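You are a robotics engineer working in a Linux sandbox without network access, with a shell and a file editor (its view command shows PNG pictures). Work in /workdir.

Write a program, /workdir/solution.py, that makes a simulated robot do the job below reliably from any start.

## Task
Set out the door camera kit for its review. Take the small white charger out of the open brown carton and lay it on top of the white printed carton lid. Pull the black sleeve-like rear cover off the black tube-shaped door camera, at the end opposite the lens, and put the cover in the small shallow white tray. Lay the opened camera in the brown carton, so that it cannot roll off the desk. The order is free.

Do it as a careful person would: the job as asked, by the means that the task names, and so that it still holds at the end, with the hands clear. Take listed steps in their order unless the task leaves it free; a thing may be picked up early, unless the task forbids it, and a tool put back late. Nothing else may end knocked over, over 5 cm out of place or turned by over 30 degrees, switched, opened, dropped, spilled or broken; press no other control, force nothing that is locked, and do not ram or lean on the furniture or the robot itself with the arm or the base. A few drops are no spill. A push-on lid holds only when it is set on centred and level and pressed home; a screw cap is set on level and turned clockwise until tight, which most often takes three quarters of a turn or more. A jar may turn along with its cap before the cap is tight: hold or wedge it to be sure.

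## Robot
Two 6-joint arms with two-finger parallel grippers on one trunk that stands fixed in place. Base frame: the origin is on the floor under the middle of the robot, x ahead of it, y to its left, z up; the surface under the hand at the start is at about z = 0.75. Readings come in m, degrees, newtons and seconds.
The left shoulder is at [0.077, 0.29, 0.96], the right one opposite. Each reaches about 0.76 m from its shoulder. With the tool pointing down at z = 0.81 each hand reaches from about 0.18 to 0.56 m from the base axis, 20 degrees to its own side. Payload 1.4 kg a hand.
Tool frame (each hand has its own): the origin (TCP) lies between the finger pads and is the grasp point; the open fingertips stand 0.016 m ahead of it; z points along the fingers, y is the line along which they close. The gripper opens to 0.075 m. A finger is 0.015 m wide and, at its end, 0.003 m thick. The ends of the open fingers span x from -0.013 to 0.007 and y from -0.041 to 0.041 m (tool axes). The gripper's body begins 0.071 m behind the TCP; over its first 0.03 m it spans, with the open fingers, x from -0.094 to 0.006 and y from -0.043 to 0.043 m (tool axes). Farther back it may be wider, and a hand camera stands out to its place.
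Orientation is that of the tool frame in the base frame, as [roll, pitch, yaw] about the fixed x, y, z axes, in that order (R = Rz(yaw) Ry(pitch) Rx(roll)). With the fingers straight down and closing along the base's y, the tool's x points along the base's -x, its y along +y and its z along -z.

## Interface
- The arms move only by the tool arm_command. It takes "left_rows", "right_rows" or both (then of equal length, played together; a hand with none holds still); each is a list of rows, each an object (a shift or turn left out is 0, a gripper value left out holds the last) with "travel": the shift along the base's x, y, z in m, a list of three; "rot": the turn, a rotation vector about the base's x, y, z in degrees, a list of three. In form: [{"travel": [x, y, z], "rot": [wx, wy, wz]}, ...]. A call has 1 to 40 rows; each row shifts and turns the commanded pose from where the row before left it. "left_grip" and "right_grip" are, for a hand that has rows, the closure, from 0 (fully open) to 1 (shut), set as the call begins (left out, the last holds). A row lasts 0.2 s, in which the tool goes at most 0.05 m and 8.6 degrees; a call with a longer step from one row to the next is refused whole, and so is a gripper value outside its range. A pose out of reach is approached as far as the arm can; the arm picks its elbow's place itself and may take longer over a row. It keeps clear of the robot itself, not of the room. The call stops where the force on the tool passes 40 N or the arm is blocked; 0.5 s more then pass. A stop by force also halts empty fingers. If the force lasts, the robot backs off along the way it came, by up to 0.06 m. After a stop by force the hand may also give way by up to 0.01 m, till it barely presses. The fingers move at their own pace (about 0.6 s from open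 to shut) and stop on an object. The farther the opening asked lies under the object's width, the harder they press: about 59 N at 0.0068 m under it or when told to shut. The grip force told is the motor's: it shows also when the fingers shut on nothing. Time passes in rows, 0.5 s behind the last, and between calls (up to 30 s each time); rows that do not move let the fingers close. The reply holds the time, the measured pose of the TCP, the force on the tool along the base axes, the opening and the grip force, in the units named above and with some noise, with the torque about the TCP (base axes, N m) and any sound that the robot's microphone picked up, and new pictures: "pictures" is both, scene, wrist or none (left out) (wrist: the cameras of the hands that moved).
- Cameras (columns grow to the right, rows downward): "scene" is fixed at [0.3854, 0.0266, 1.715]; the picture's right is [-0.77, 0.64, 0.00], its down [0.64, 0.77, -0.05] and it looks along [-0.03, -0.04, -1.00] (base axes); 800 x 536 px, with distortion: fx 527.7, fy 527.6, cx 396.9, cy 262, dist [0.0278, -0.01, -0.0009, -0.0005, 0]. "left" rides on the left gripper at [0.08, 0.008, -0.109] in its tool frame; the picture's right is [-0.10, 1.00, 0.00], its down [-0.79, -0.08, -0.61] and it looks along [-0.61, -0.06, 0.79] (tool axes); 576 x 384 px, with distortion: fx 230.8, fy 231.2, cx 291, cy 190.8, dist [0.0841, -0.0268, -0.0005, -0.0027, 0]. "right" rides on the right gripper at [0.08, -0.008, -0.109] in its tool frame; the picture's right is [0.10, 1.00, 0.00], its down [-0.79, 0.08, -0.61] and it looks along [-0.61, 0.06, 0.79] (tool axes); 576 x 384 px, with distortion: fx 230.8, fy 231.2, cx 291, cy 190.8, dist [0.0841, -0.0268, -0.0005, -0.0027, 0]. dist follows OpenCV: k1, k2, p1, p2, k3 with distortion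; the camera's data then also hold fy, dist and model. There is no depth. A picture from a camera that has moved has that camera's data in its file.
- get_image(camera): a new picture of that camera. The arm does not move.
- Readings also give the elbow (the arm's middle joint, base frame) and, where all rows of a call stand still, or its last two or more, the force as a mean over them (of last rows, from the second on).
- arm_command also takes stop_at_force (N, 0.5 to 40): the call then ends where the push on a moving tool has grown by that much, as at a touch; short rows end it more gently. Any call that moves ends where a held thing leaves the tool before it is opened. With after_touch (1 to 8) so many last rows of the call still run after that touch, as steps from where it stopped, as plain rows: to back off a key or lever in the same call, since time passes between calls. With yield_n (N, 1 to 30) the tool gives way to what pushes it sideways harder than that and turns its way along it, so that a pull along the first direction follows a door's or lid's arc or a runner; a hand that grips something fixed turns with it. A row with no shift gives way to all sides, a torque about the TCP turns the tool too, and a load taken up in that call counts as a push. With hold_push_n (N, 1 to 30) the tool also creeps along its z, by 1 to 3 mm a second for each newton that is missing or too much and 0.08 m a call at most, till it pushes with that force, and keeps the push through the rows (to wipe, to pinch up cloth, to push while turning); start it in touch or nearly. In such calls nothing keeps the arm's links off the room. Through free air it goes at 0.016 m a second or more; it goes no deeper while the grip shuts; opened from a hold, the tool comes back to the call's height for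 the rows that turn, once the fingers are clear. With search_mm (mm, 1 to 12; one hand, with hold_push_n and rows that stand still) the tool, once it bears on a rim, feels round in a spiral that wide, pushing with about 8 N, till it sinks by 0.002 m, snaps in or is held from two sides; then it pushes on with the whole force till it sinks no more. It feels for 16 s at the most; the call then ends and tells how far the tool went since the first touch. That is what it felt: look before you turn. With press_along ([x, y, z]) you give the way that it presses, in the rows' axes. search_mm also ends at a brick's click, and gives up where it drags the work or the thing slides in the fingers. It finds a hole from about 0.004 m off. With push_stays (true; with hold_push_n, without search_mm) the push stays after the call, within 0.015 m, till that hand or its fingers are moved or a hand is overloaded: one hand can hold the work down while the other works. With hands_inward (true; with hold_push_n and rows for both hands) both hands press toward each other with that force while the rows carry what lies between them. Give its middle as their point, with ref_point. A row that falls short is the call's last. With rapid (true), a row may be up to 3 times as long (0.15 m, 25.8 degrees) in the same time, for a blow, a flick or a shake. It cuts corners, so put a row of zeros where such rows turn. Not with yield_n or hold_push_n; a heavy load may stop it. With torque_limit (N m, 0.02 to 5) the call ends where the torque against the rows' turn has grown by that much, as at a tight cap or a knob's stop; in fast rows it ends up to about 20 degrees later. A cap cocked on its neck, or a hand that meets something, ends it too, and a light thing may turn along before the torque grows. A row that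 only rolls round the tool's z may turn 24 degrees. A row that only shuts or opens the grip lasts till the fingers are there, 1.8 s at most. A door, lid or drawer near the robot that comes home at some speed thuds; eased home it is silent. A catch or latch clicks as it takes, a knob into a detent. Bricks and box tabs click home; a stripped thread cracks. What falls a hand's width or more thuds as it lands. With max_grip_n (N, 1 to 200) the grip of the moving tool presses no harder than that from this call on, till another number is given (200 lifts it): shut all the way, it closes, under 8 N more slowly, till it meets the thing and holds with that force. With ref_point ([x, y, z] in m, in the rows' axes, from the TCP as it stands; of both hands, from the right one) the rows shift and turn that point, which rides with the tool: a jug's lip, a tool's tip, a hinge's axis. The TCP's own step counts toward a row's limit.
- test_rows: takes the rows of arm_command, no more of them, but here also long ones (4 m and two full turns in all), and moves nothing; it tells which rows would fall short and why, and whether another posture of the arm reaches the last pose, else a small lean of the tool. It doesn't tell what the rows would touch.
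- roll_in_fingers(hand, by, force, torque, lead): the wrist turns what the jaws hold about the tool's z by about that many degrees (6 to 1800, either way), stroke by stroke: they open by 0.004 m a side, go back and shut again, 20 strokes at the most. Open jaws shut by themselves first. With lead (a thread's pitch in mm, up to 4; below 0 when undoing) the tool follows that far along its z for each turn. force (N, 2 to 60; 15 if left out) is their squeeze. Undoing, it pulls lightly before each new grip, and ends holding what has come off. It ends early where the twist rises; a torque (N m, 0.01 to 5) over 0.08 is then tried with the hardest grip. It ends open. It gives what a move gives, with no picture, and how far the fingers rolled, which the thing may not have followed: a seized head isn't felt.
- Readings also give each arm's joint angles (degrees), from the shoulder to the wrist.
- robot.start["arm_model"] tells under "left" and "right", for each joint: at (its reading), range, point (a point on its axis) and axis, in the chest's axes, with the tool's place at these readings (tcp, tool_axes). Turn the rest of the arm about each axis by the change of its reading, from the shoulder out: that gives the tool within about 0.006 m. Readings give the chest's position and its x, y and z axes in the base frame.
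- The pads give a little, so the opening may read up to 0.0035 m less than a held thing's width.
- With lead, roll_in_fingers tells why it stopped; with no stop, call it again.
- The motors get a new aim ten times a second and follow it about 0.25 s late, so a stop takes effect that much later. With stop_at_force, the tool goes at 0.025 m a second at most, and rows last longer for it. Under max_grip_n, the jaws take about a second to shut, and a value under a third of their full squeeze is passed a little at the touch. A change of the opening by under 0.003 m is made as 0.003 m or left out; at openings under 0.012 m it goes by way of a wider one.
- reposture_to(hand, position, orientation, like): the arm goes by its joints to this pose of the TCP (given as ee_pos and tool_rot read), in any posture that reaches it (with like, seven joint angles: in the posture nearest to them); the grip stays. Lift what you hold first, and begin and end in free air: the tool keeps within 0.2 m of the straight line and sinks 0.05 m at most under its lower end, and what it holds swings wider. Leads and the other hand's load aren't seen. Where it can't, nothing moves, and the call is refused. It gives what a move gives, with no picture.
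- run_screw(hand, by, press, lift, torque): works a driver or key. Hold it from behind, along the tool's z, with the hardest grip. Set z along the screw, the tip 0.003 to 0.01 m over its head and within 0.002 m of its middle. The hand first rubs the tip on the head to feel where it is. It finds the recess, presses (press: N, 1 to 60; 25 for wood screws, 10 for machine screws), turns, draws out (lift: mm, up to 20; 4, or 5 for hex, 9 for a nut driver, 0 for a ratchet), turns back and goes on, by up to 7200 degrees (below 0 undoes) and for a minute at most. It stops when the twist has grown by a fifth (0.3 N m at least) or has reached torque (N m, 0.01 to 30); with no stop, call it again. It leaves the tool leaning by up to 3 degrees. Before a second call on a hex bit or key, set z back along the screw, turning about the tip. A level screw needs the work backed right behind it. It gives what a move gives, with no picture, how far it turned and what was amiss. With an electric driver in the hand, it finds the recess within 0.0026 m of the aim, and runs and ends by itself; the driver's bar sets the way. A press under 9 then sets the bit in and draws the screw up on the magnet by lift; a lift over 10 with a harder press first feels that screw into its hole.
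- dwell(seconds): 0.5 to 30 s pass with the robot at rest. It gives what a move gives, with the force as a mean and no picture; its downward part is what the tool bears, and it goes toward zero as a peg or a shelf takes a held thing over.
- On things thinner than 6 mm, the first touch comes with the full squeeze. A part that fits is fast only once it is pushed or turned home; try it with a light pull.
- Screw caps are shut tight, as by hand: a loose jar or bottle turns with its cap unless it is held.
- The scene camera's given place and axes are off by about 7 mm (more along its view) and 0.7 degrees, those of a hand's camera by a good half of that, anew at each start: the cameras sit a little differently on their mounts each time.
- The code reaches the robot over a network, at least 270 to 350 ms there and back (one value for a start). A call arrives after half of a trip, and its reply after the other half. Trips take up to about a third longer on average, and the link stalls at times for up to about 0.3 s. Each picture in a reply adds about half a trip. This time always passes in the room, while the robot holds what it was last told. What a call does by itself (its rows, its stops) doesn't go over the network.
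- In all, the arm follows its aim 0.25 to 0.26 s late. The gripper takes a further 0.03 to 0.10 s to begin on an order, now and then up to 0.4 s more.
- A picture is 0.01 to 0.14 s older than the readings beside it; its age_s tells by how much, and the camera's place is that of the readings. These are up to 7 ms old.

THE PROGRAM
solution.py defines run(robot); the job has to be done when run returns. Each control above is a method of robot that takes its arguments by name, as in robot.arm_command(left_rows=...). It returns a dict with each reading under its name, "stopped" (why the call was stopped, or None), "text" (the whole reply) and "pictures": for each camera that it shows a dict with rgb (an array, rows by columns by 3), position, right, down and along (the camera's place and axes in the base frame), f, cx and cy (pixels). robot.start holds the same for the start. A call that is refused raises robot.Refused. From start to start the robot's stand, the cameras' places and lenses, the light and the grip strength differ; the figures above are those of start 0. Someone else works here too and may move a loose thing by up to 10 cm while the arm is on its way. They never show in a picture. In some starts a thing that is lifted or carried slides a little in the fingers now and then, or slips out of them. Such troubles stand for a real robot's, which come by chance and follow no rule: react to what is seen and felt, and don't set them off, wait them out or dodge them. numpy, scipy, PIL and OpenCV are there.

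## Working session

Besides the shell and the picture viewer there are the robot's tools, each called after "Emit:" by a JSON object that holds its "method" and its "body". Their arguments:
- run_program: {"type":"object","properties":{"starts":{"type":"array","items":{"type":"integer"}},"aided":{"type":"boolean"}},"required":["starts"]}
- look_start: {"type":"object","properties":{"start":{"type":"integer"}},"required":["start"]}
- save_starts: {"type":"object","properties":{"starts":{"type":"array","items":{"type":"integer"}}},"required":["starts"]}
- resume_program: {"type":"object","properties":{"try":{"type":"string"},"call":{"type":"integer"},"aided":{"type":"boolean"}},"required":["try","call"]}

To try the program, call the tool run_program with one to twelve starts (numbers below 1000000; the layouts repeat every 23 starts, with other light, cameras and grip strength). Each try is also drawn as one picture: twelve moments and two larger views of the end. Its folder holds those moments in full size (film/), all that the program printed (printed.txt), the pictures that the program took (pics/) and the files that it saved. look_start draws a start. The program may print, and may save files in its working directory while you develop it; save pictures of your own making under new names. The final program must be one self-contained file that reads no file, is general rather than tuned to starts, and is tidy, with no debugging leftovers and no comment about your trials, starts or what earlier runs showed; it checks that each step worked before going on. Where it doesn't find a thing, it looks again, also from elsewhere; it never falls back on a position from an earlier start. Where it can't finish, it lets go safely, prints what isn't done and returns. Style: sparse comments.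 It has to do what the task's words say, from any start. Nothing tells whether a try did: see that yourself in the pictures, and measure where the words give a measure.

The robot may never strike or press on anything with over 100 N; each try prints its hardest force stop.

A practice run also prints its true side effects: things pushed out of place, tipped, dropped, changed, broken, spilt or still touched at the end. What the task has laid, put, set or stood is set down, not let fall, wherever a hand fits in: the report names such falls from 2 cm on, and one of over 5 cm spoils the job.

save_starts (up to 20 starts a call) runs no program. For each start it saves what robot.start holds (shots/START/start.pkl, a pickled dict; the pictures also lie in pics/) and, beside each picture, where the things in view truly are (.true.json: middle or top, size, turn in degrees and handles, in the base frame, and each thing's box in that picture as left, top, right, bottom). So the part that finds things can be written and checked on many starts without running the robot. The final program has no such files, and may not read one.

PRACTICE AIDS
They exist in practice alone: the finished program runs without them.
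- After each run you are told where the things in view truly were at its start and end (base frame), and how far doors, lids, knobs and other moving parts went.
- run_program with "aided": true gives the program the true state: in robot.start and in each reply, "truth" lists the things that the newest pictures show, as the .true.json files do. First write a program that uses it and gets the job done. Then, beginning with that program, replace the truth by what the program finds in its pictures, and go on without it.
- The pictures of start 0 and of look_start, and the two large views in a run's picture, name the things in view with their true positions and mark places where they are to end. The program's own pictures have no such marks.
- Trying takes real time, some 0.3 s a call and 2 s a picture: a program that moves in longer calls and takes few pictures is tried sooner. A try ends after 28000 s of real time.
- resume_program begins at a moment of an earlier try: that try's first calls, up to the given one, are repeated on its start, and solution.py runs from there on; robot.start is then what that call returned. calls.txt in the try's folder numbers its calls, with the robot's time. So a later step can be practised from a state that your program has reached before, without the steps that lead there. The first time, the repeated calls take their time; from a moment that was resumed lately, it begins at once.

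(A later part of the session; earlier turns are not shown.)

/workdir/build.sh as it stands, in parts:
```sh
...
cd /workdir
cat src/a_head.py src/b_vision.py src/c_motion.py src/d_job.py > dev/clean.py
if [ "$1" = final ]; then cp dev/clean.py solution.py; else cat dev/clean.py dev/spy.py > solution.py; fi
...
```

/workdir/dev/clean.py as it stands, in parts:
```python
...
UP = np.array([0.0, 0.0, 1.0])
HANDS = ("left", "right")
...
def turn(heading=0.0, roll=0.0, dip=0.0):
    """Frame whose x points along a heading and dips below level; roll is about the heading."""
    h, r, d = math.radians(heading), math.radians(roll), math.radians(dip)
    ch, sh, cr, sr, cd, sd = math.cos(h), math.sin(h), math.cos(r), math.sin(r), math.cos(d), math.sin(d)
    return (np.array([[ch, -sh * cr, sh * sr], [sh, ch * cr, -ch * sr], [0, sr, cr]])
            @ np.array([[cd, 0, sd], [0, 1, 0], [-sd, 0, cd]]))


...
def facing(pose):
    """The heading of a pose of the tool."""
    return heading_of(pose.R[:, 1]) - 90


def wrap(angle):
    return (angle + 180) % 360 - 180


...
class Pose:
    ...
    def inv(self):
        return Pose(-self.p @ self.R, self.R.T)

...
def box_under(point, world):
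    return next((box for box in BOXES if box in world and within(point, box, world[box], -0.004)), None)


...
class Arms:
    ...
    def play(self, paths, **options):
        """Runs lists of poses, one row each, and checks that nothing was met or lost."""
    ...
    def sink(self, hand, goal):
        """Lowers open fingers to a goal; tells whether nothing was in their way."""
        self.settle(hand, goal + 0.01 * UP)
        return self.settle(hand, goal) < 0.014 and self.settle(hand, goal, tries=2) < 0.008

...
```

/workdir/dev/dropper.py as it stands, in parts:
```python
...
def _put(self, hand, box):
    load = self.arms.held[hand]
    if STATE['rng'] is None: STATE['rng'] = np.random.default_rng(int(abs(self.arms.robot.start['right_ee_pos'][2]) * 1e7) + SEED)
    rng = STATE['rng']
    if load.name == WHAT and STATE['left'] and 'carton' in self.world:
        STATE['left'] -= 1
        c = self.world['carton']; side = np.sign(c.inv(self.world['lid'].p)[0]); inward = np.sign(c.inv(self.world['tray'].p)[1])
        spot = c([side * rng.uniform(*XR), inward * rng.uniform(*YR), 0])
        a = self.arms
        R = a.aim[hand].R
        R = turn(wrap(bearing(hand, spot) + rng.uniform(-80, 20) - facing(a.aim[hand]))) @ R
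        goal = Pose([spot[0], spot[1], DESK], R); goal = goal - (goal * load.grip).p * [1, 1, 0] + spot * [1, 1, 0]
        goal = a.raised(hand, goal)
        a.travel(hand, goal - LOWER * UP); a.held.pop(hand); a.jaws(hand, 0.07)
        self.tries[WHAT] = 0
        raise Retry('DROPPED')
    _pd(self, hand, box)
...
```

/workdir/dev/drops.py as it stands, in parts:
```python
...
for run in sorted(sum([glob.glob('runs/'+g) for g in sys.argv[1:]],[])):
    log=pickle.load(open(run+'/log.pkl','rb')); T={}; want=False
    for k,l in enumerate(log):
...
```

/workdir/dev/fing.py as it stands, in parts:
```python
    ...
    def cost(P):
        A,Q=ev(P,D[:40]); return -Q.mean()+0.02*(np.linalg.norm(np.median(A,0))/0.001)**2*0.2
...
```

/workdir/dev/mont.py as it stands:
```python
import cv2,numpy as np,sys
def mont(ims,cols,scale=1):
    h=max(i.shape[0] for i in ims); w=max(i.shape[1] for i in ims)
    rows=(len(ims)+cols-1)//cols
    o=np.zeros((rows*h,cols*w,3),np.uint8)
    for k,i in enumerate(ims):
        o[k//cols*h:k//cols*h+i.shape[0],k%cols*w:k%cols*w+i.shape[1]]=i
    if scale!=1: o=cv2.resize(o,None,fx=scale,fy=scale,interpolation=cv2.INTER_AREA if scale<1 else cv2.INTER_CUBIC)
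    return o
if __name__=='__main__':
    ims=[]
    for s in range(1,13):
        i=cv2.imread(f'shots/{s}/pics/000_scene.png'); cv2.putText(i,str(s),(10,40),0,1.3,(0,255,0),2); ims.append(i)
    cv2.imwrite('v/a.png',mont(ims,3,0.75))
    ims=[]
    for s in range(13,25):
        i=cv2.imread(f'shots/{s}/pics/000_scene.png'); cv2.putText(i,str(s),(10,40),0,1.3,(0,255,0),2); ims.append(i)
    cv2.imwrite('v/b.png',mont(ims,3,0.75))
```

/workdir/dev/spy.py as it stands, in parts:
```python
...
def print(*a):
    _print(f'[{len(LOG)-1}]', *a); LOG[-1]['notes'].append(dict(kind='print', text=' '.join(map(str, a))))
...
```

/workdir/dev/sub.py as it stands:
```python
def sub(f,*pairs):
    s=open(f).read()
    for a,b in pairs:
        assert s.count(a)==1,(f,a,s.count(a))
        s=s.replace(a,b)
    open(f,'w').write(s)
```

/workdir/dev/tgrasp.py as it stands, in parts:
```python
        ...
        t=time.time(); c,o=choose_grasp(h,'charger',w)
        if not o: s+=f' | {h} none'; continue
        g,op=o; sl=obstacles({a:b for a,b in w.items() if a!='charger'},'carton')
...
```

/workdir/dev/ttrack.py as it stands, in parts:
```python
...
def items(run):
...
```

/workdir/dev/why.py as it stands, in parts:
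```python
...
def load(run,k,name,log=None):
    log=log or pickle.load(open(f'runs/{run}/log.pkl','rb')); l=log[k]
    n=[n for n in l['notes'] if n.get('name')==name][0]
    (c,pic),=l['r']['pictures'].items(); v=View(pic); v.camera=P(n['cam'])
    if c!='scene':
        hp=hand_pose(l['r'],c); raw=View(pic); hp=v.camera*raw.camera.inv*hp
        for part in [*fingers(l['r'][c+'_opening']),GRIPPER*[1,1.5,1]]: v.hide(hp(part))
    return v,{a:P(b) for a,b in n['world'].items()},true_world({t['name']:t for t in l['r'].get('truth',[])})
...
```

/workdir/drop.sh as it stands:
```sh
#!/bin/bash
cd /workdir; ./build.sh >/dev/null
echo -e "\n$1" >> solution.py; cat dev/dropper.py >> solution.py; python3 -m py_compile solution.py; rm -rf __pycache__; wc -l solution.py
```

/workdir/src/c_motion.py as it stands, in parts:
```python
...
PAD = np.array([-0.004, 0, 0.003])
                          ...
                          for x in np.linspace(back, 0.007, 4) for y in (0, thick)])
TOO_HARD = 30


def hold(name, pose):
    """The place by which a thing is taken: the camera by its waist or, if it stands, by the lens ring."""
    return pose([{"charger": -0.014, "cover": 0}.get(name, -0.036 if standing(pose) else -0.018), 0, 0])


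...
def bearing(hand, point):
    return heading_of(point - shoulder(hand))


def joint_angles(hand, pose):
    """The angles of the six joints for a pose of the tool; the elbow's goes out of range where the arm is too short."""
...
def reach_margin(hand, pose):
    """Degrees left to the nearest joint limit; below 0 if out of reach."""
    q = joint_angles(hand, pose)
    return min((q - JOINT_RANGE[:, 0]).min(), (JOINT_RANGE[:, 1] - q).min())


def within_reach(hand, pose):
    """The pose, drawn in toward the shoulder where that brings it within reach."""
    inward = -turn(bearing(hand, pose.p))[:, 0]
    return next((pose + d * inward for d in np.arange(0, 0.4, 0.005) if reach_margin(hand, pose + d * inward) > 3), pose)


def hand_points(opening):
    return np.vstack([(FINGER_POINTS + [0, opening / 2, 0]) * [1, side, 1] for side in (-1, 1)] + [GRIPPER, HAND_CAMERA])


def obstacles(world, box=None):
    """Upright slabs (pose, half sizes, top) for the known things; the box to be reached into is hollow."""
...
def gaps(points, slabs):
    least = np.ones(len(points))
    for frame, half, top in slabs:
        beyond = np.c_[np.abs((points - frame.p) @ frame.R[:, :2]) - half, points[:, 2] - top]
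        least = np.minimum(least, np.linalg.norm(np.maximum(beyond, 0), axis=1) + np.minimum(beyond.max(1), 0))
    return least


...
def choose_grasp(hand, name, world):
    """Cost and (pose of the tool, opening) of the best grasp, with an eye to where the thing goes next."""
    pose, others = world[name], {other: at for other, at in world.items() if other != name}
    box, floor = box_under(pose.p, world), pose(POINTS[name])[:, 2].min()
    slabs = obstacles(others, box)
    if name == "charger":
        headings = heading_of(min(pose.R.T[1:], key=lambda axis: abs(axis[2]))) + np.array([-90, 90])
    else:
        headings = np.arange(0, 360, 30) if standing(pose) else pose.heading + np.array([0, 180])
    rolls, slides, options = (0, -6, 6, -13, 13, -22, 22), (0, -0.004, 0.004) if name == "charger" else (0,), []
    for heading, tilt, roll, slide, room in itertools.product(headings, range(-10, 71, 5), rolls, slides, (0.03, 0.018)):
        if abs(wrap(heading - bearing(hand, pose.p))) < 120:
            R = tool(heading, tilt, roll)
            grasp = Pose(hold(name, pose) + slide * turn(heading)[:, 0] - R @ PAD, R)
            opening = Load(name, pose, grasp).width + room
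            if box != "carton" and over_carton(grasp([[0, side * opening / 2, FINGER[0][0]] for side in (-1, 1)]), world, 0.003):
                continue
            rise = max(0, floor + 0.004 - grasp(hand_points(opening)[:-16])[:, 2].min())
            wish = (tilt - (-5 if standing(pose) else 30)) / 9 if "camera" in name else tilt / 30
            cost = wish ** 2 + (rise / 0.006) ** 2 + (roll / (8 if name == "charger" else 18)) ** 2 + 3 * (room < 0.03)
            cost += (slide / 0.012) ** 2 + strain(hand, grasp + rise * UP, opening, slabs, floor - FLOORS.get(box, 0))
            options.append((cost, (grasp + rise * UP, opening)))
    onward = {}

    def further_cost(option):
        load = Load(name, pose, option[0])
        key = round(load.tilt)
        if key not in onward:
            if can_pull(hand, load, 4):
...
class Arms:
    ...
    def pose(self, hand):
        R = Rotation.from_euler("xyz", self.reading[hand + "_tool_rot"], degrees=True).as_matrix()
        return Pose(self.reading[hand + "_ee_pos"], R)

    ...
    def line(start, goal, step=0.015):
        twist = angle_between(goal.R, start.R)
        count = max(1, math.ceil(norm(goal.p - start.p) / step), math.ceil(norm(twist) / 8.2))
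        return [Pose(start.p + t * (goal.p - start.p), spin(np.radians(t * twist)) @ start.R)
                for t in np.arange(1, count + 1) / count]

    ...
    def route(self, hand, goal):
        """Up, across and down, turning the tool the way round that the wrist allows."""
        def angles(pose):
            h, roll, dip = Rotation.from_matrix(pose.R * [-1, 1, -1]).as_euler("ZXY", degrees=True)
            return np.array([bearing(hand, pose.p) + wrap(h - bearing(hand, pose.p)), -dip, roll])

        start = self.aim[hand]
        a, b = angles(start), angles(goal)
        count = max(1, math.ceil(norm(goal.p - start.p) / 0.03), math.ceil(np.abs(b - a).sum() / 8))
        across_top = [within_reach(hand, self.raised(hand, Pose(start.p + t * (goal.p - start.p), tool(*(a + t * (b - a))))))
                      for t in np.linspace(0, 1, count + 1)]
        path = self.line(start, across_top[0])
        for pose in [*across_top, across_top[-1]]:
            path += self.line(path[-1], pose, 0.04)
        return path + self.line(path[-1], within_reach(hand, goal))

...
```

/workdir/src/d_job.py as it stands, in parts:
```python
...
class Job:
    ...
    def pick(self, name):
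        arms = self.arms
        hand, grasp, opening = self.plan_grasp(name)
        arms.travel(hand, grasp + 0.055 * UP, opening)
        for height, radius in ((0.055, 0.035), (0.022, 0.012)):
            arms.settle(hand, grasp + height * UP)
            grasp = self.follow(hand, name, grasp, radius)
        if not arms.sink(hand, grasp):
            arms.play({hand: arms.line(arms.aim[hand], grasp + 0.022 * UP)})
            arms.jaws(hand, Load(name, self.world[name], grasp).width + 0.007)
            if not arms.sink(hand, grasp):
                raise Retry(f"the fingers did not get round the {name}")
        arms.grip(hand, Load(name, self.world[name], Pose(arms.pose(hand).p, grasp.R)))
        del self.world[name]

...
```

```bash
cd /workdir && export OMP_NUM_THREADS=1 && cat > /tmp/e.py <<'E'
from sub import sub
sub('src/c_motion.py',
('''    """The pose, drawn in toward the shoulder where that brings it within reach."""
    inward = -turn(bearing(hand, pose.p))[:, 0]
    return next((pose + d * inward for d in np.arange(0, 0.4, 0.005) if reach_margin(hand, pose + d * inward) > 3), pose)
''','''    """The pose, drawn in toward the shoulder where that brings it within reach of a bent arm."""
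    nearer = (pose - d * turn(bearing(hand, pose.p))[:, 0] for d in np.arange(0, 0.4, 0.005))
    return next((each for each in nearer if reach_margin(hand, each) > 3 and joint_angles(hand, each)[2] > 38), pose)
'''),
('''        start = self.aim[hand]
        a, b =''','''        start = self.pose(hand)
        a, b ='''),
('''        path = self.line(start, across_top[0])
''','''        path = [*self.line(self.aim[hand], start), *self.line(start, start + min(0.045, across_top[0].p[2] - start.p[2]) * UP)]
        path += self.line(path[-1], across_top[0])
'''),
('''    rolls, slides, options = (0, -6, 6, -13, 13, -22, 22), (0, -0.004, 0.004) if name == "charger" else (0,), []
    for heading, tilt, roll, slide, room in itertools.product(headings, range(-10, 71, 5), rolls, slides, (0.03, 0.018)):
''','''    rolls, slides, options = (0, -6, 6, -13, 13, -22, 22), (0, -0.004, 0.004) if name == "charger" else (0,), []
    for heading, tilt, roll, slide, (room, aside, risk) in itertools.product(headings, range(-10, 71, 5), rolls, slides, STRADDLES):
'''),
('''hold(name, pose) + slide * turn(heading)[:, 0] - R @ PAD''','''hold(name, pose) + turn(heading) @ [slide, aside, 0] - R @ PAD'''),
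(''' + 3 * (room < 0.03)
''',''' + risk
'''),
('''TOO_HARD = 30
''','''# Ways for the open fingers to stand round a thing: spare opening, shift to one side, cost.
STRADDLES = [(0.03, 0, 0), (0.018, 0, 3), (0.018, -0.006, 5), (0.018, 0.006, 5)]
TOO_HARD = 30
'''))
E
PYTHONPATH=dev python3 /tmp/e.py && cat > dev/tdropg.py <<'E'
from vis import *
import pickle,sys,glob,time
def P(t): return None if t is None else Pose(*t)
for run in sorted(sum([glob.glob('runs/'+g) for g in sys.argv[1:]],[])):
    log=pickle.load(open(run+'/log.pkl','rb')); want=False
    for k,l in enumerate(log):
        if want and l['tag'].endswith('view') and 'inspect' in l['tag']:
            want=False; ns=[n for n in l['notes'] if 'world' in n]
            w={a:P(b) for a,b in ns[-1]['world'].items()}; w['charger']=P(ns[-1]['pose']); box=box_under(w['charger'].p,w)
            s=f"{run[5:].replace('start','')}:{k} {box} {np.round(w['carton'].inv(w['charger'].p)*1000)}"
            for h in HANDS:
                t=time.time(); c,o=choose_grasp(h,'charger',w)
                if not o: s+=f' | {h} none'; continue
                g,op=o; sl=obstacles({a:b for a,b in w.items() if a!='charger'},box)
                hd,roll,dip=Rotation.from_matrix(g.R*[-1,1,-1]).as_euler('ZXY',degrees=True)
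                tips=w['charger'].inv(g([[.002,q*op/2,.016] for q in (-1,1)]))
                s+=f" | {h} c{c:.1f} h{hd:.0f} t{-dip:.0f} r{roll:.0f} op{op*1000:.0f} tips{np.round(tips*1000).astype(int).tolist()} clr{gaps(g(hand_points(op)),sl).min()*1000:.1f} {time.time()-t:.1f}s"
            print(s)
        if any(n['kind']=='print' and ('DROP' in n['text'] or 'slipped' in n['text']) for n in l['notes']): want=True
E
python3 dev/tdropg.py '029_*' '028_*'
```

```text
028_3:20 carton [-11.  -4.  15.] | left c4.7 h-29 t10 r0 op68 tips[[-14, -34, -6], [-14, 34, -6]] clr1.6 0.7s | right c28.0 h-29 t20 r22 op55 tips[[-15, -14, -5], [-15, 37, 16]] clr-0.1 0.6s
028_3:35 carton [-11.  -4.  14.] | left c5.7 h-25 t10 r-0 op68 tips[[-14, -34, -6], [-14, 34, -6]] clr0.1 0.6s | right c28.4 h-25 t35 r13 op55 tips[[-11, -18, -4], [-11, 36, 9]] clr-2.4 0.6s
028_3:51 carton [  2. -15.  26.] | left c6.6 h-37 t30 r0 op68 tips[[-26, 34, 1], [-26, -34, 1]] clr5.5 0.7s | right c24.5 h-37 t45 r22 op55 tips[[-25, 15, 9], [-4, -37, 9]] clr5.2 0.8s
028_60:46 carton [-16.  -7.   6.] | left c6.4 h-41 t10 r-6 op68 tips[[-14, -35, 1], [-14, 32, -6]] clr1.9 0.7s | right none
028_60:62 carton [-30.  -4.  12.] | left c11.4 h-29 t15 r-6 op55 tips[[-12, 23, 0], [-12, -32, -6]] clr0.4 0.6s | right none
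028_60:78 carton [-25.  -4.   8.] | left c8.6 h-74 t35 r-6 op39 tips[[-12, -8, -21], [-12, -12, 18]] clr0.9 0.6s | right none
028_60:161 carton [-6. 12. 15.] | left c1.8 h-59 t10 r0 op68 tips[[-10, 34, -6], [-10, -34, -6]] clr10.0 0.7s | right none
028_60:175 carton [-7.  8. 11.] | left c17.4 h60 t30 r0 op55 tips[[-11, 34, -4], [-11, -22, -5]] clr-2.8 1.6s | right none
028_60:220 None [-178.   45.    8.] | left c1.1 h2 t-5 r0 op68 tips[[-7, 34, -7], [-7, -34, -7]] clr17.6 0.6s | right c4.2 h2 t35 r0 op68 tips[[-17, 34, -5], [-17, -34, -4]] clr67.8 0.5s
028_61:18 carton [-53.   4.  21.] | left c13.1 h-49 t5 r0 op52 tips[[-15, -13, 26], [-15, -14, -26]] clr-6.6 0.9s | right none
028_61:81 carton [-22.   7.  16.] | left c7.1 h-31 t10 r0 op55 tips[[-18, -28, -6], [-18, 28, -6]] clr0.9 0.9s | right none
028_61:97 None [-120.   18.    8.] | left c3.4 h-7 t15 r0 op68 tips[[-20, -34, -6], [-20, 34, -6]] clr2.9 0.8s | right c10.1 h-7 t45 r6 op68 tips[[-13, -32, -4], [-13, 35, 4]] clr8.6 0.5s
028_61:111 carton [30. 15. 11.] | left c22.7 h62 t30 r0 op55 tips[[-17, -34, -5], [-17, 22, -4]] clr-4.9 1.2s | right none
028_61:131 carton [19. 21. 12.] | left c19.2 h59 t10 r0 op68 tips[[-14, -34, -6], [-14, 34, -6]] clr-8.3 1.3s | right none
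028_63:18 None [-142.   88.   11.] | left c0.0 h25 t-0 r0 op52 tips[[-8, -13, -26], [-8, -13, 26]] clr17.2 0.6s | right c1.5 h25 t35 r0 op52 tips[[-17, -12, -26], [-17, -13, 26]] clr35.9 0.4s
028_63:34 None [-98.  19.  16.] | left c6.3 h-66 t20 r13 op52 tips[[-9, -13, -22], [-9, -1, 28]] clr0.9 0.6s | right c24.0 h114 t20 r-22 op39 tips[[-11, 2, 18], [-11, -13, -19]] clr-3.4 0.7s
028_63:48 carton [-11.   8.  11.] | left c4.3 h-40 t15 r0 op68 tips[[-8, 34, -6], [-8, -34, -6]] clr3.1 0.7s | right none
028_63:62 None [-105.   -7.   21.] | left c10.9 h-60 t15 r0 op55 tips[[-12, 22, -6], [-12, -34, -6]] clr-0.8 0.5s | right none
028_63:80 None [-141.   43.    7.] | left c1.5 h-43 t5 r0 op68 tips[[-9, 34, -7], [-9, -34, -7]] clr7.0 0.6s | right c17.8 h137 t-0 r-22 op68 tips[[-24, -36, 19], [-24, 26, -6]] clr10.8 0.6s
028_63:94 None [-118.   33.    5.] | left c2.1 h53 t10 r0 op68 tips[[-6, 34, -6], [-6, -34, -7]] clr10.0 0.9s | right c23.6 h53 t40 r0 op55 tips[[-14, 22, -4], [-14, -34, -4]] clr7.0 0.4s
029_47:20 None [-109.  -12.    7.] | left c16.3 h10 t5 r0 op68 tips[[-15, -34, -6], [-15, 34, -7]] clr-7.3 0.8s | right c19.2 h10 t25 r0 op68 tips[[-10, -34, -5], [-10, 34, -6]] clr-8.0 0.7s
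029_47:54 None [-16. 108.  36.] | left c1.5 h-9 t5 r0 op68 tips[[-19, -34, -6], [-19, 34, -7]] clr34.6 0.8s | right none
029_47:70 None [-54.  93.  31.] | left c1.6 h-24 t-0 r0 op68 tips[[-24, -34, -7], [-24, 34, -7]] clr31.6 0.8s | right none
029_47:86 None [-52. 192.  11.] | left c1.1 h-62 t-5 r0 op68 tips[[-7, 34, -7], [-7, -34, -7]] clr38.6 0.9s | right none
029_47:99 None [-56. 200.  13.] | left c1.1 h-64 t-5 r0 op68 tips[[-7, 34, -7], [-7, -34, -7]] clr45.7 0.7s | right none
029_60:20 None [-81. -11.  15.] | left none | right none
029_60:63 None [-179. -144.   34.] | left c9.3 h55 t-0 r-22 op52 tips[[-20, 5, 29], [-20, -14, -19]] clr19.0 0.6s | right c0.5 h55 t20 r0 op52 tips[[-15, -13, 26], [-15, -14, -26]] clr8.1 0.5s
029_61:18 None [-102.  -73.    9.] | left c2.9 h-5 t15 r-0 op68 tips[[-20, -34, -6], [-20, 34, -6]] clr5.9 0.7s | right c8.0 h-5 t45 r0 op68 tips[[-13, -34, -4], [-13, 34, -4]] clr12.3 0.4s
029_61:33 carton [-4. -9.  4.] | left c12.9 h-78 t10 r6 op55 tips[[-14, -26, -6], [-14, 29, 0]] clr-0.4 0.8s | right none
029_61:47 None [-89. -14.   9.] | left c11.6 h-17 t45 r0 op55 tips[[-13, -34, -3], [-13, 22, -4]] clr2.4 0.3s | right c19.8 h-17 t45 r13 op55 tips[[-13, -30, -3], [-13, 24, 9]] clr4.9 0.2s
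029_61:61 carton [23.  5. 15.] | left c7.1 h-37 t15 r0 op55 tips[[-12, -28, -6], [-12, 28, -6]] clr1.9 0.6s | right none
029_61:75 carton [  4. -16.   1.] | left c25.5 h58 t15 r-13 op55 tips[[-8, 24, 7], [-8, -30, -5]] clr-2.9 0.7s | right none
029_62:18 None [-104.   74.   13.] | left c2.3 h38 t15 r0 op68 tips[[-8, 34, -7], [-8, -34, -6]] clr8.9 0.6s | right c4.0 h38 t35 r0 op68 tips[[-17, 34, -5], [-17, -34, -5]] clr17.5 0.5s
029_62:60 None [-190.  -10.   31.] | left c26.8 h-140 t-10 r6 op39 tips[[-27, -4, -24], [-23, -4, 15]] clr-11.5 1.3s | right c28.8 h40 t5 r-6 op39 tips[[-24, 9, 15], [-28, 9, -24]] clr-11.3 0.8s
029_62:77 None [-118.   30.   11.] | left c0.8 h48 t20 r0 op52 tips[[-17, -13, -26], [-17, -14, 26]] clr4.8 0.9s | right c2.2 h48 t30 r-6 op52 tips[[-15, -7, -27], [-15, -13, 24]] clr5.7 0.5s
029_62:91 carton [-46.  15.  31.] | left c10.8 h40 t15 r0 op55 tips[[-1, -34, -6], [-1, 22, -6]] clr-1.6 0.9s | right c17.6 h40 t40 r0 op55 tips[[1, -34, 0], [2, 22, 0]] clr-2.2 0.4s
029_63:18 carton [-31.   8.  15.] | left c14.6 h-40 t5 r-6 op55 tips[[-15, -23, -1], [-15, 32, -6]] clr-0.9 0.9s | right none
029_63:37 carton [-24.   5.  16.] | left c14.4 h-18 t5 r0 op55 tips[[-15, -28, -7], [-15, 28, -7]] clr-3.8 0.9s | right none
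029_63:53 carton [-26. -15.  13.] | left c13.3 h13 t10 r-6 op55 tips[[-14, -23, 0], [-14, 32, -6]] clr-0.9 0.9s | right none
029_63:95 carton [-0. -3. 12.] | left c10.3 h-90 t10 r0 op55 tips[[-14, -22, -6], [-14, 34, -6]] clr1.1 1.4s | right none
029_63:108 carton [28.  4. 12.] | left c14.5 h-4 t10 r6 op55 tips[[-14, -32, -6], [-14, 23, 0]] clr-0.8 0.9s | right none
```

```bash
cd /workdir && export OMP_NUM_THREADS=1 && python3 dev/lv.py 029_start47 31 72 | cut -c1-260
```

```text
31 pick:charger/sink/settle  !!Looking again: the fingers did not get round the charger.  
33 survey/view  |carton 0.75 d[ 0 11 0] h1 |carton 0.75 d[ 0 11 0] h1 |lid 0.94 d[ 3 12 0] h0 |tray 0.87 [ 0.586 -0.049  0.75 ] |charge 0.85 d[-1 13 0] h6 |camera 0.81 [0.463 0.066 0.767]  
35 pick:charger/plan_grasp/confirm/inspect:charger/view  |carton 0.78 d[ 9 -12  2] h-2 |carton 0.78 d[ 9 -12  2] h-2 |charge 0.95 d[ 7  1 -23] h0  
38 pick:charger/follow/view  |charge 0.79 d[ 1 -10  1] h-1  
40 pick:charger/follow/view  |charge 0.91 d[ 0 -11  2] h-1  
50   !!Looking again: DROPPED.  thud
52 survey/view  |carton 0.47 d[-39  5  0] h88 |carton 0.73 d[-1 11 0] h0 |lid 0.94 d[ 3 12 0] h0 |tray 0.88 [ 0.586 -0.049  0.75 ] |onlid 0.00 |charge 0.93 d[-1 11 0] h-1 |camera 0.89 [0.458 0.056 0.767]  
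54 pick:charger/plan_grasp/confirm/inspect:charger/view  |carton 0.70 d[ 20 -22 -9] h0 |carton 0.67 d[ 14 -15  4] h-2 |charge 1.00 d[-13  0 -1] h-1  
57 pick:charger/follow/view  |charge 0.91 d[ 2 -7 1] h-1  
59 pick:charger/follow/view  |charge 0.93 d[ 2 -7 0] h-1  
66   !!Looking again: DROPPED.  thud
68 survey/view  |carton 0.74 d[-1 12 0] h0 |carton 0.73 d[-1 12 0] h-0 |lid 0.94 d[ 3 12 0] h0 |tray 0.88 [ 0.586 -0.049  0.75 ] |onlid 0.00 |charge 0.95 d[-1 11 0] h1 |camera 0.87 [0.458 0.057 0.767]  
70 pick:charger/plan_grasp/confirm/inspect:charger/view  |carton 0.72 d[ 19 -14 -3] h-0 |carton 0.68 d[ 24 -14 -6] h-1 |charge 1.02 d[-14 -3  2] h-1  
```

View /workdir/v/a.png

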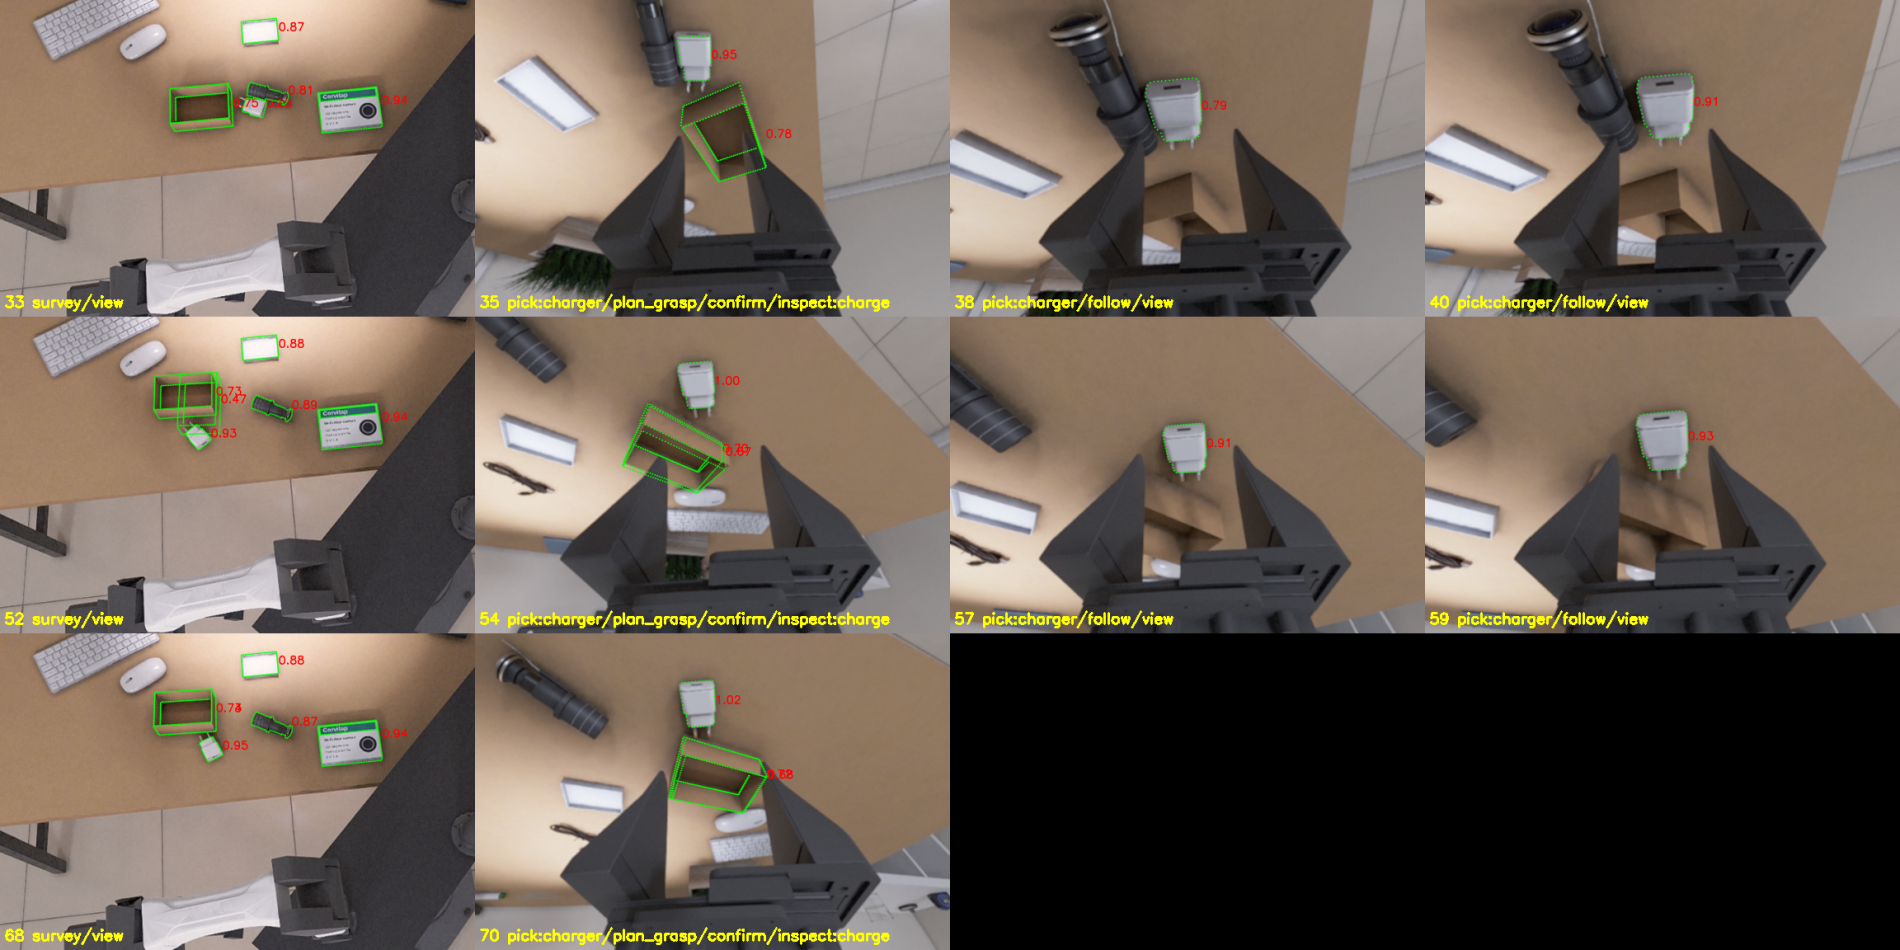

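```bash
cd /workdir && export OMP_NUM_THREADS=1 && cat > /tmp/e.py <<'E'
from sub import sub
sub('src/d_job.py',
('''        if not arms.sink(hand, grasp):
            arms.play(''','''        if not arms.sink(hand, grasp):
            grasp = grasp * Pose(grasp.inv(hold(name, self.world[name])) * [0, 1, 0])
            arms.play('''))
sub('dev/dropper.py',
('''        R = turn(wrap(bearing(hand, spot) + rng.uniform(-80, 20) - facing(a.aim[hand]))) @ R''','''        R = turn(wrap(bearing(hand, spot) + rng.uniform(-50, 30) - facing(a.aim[hand]))) @ R'''))
E
PYTHONPATH=dev python3 /tmp/e.py && ./drop.sh "SEED=3; DROPS=3; WHAT='charger'; SKIP=['camera']; XR=(-0.02,0.05); YR=(-0.015,0.025); LOWER=0.03"
```

```text
1349 solution.py
```

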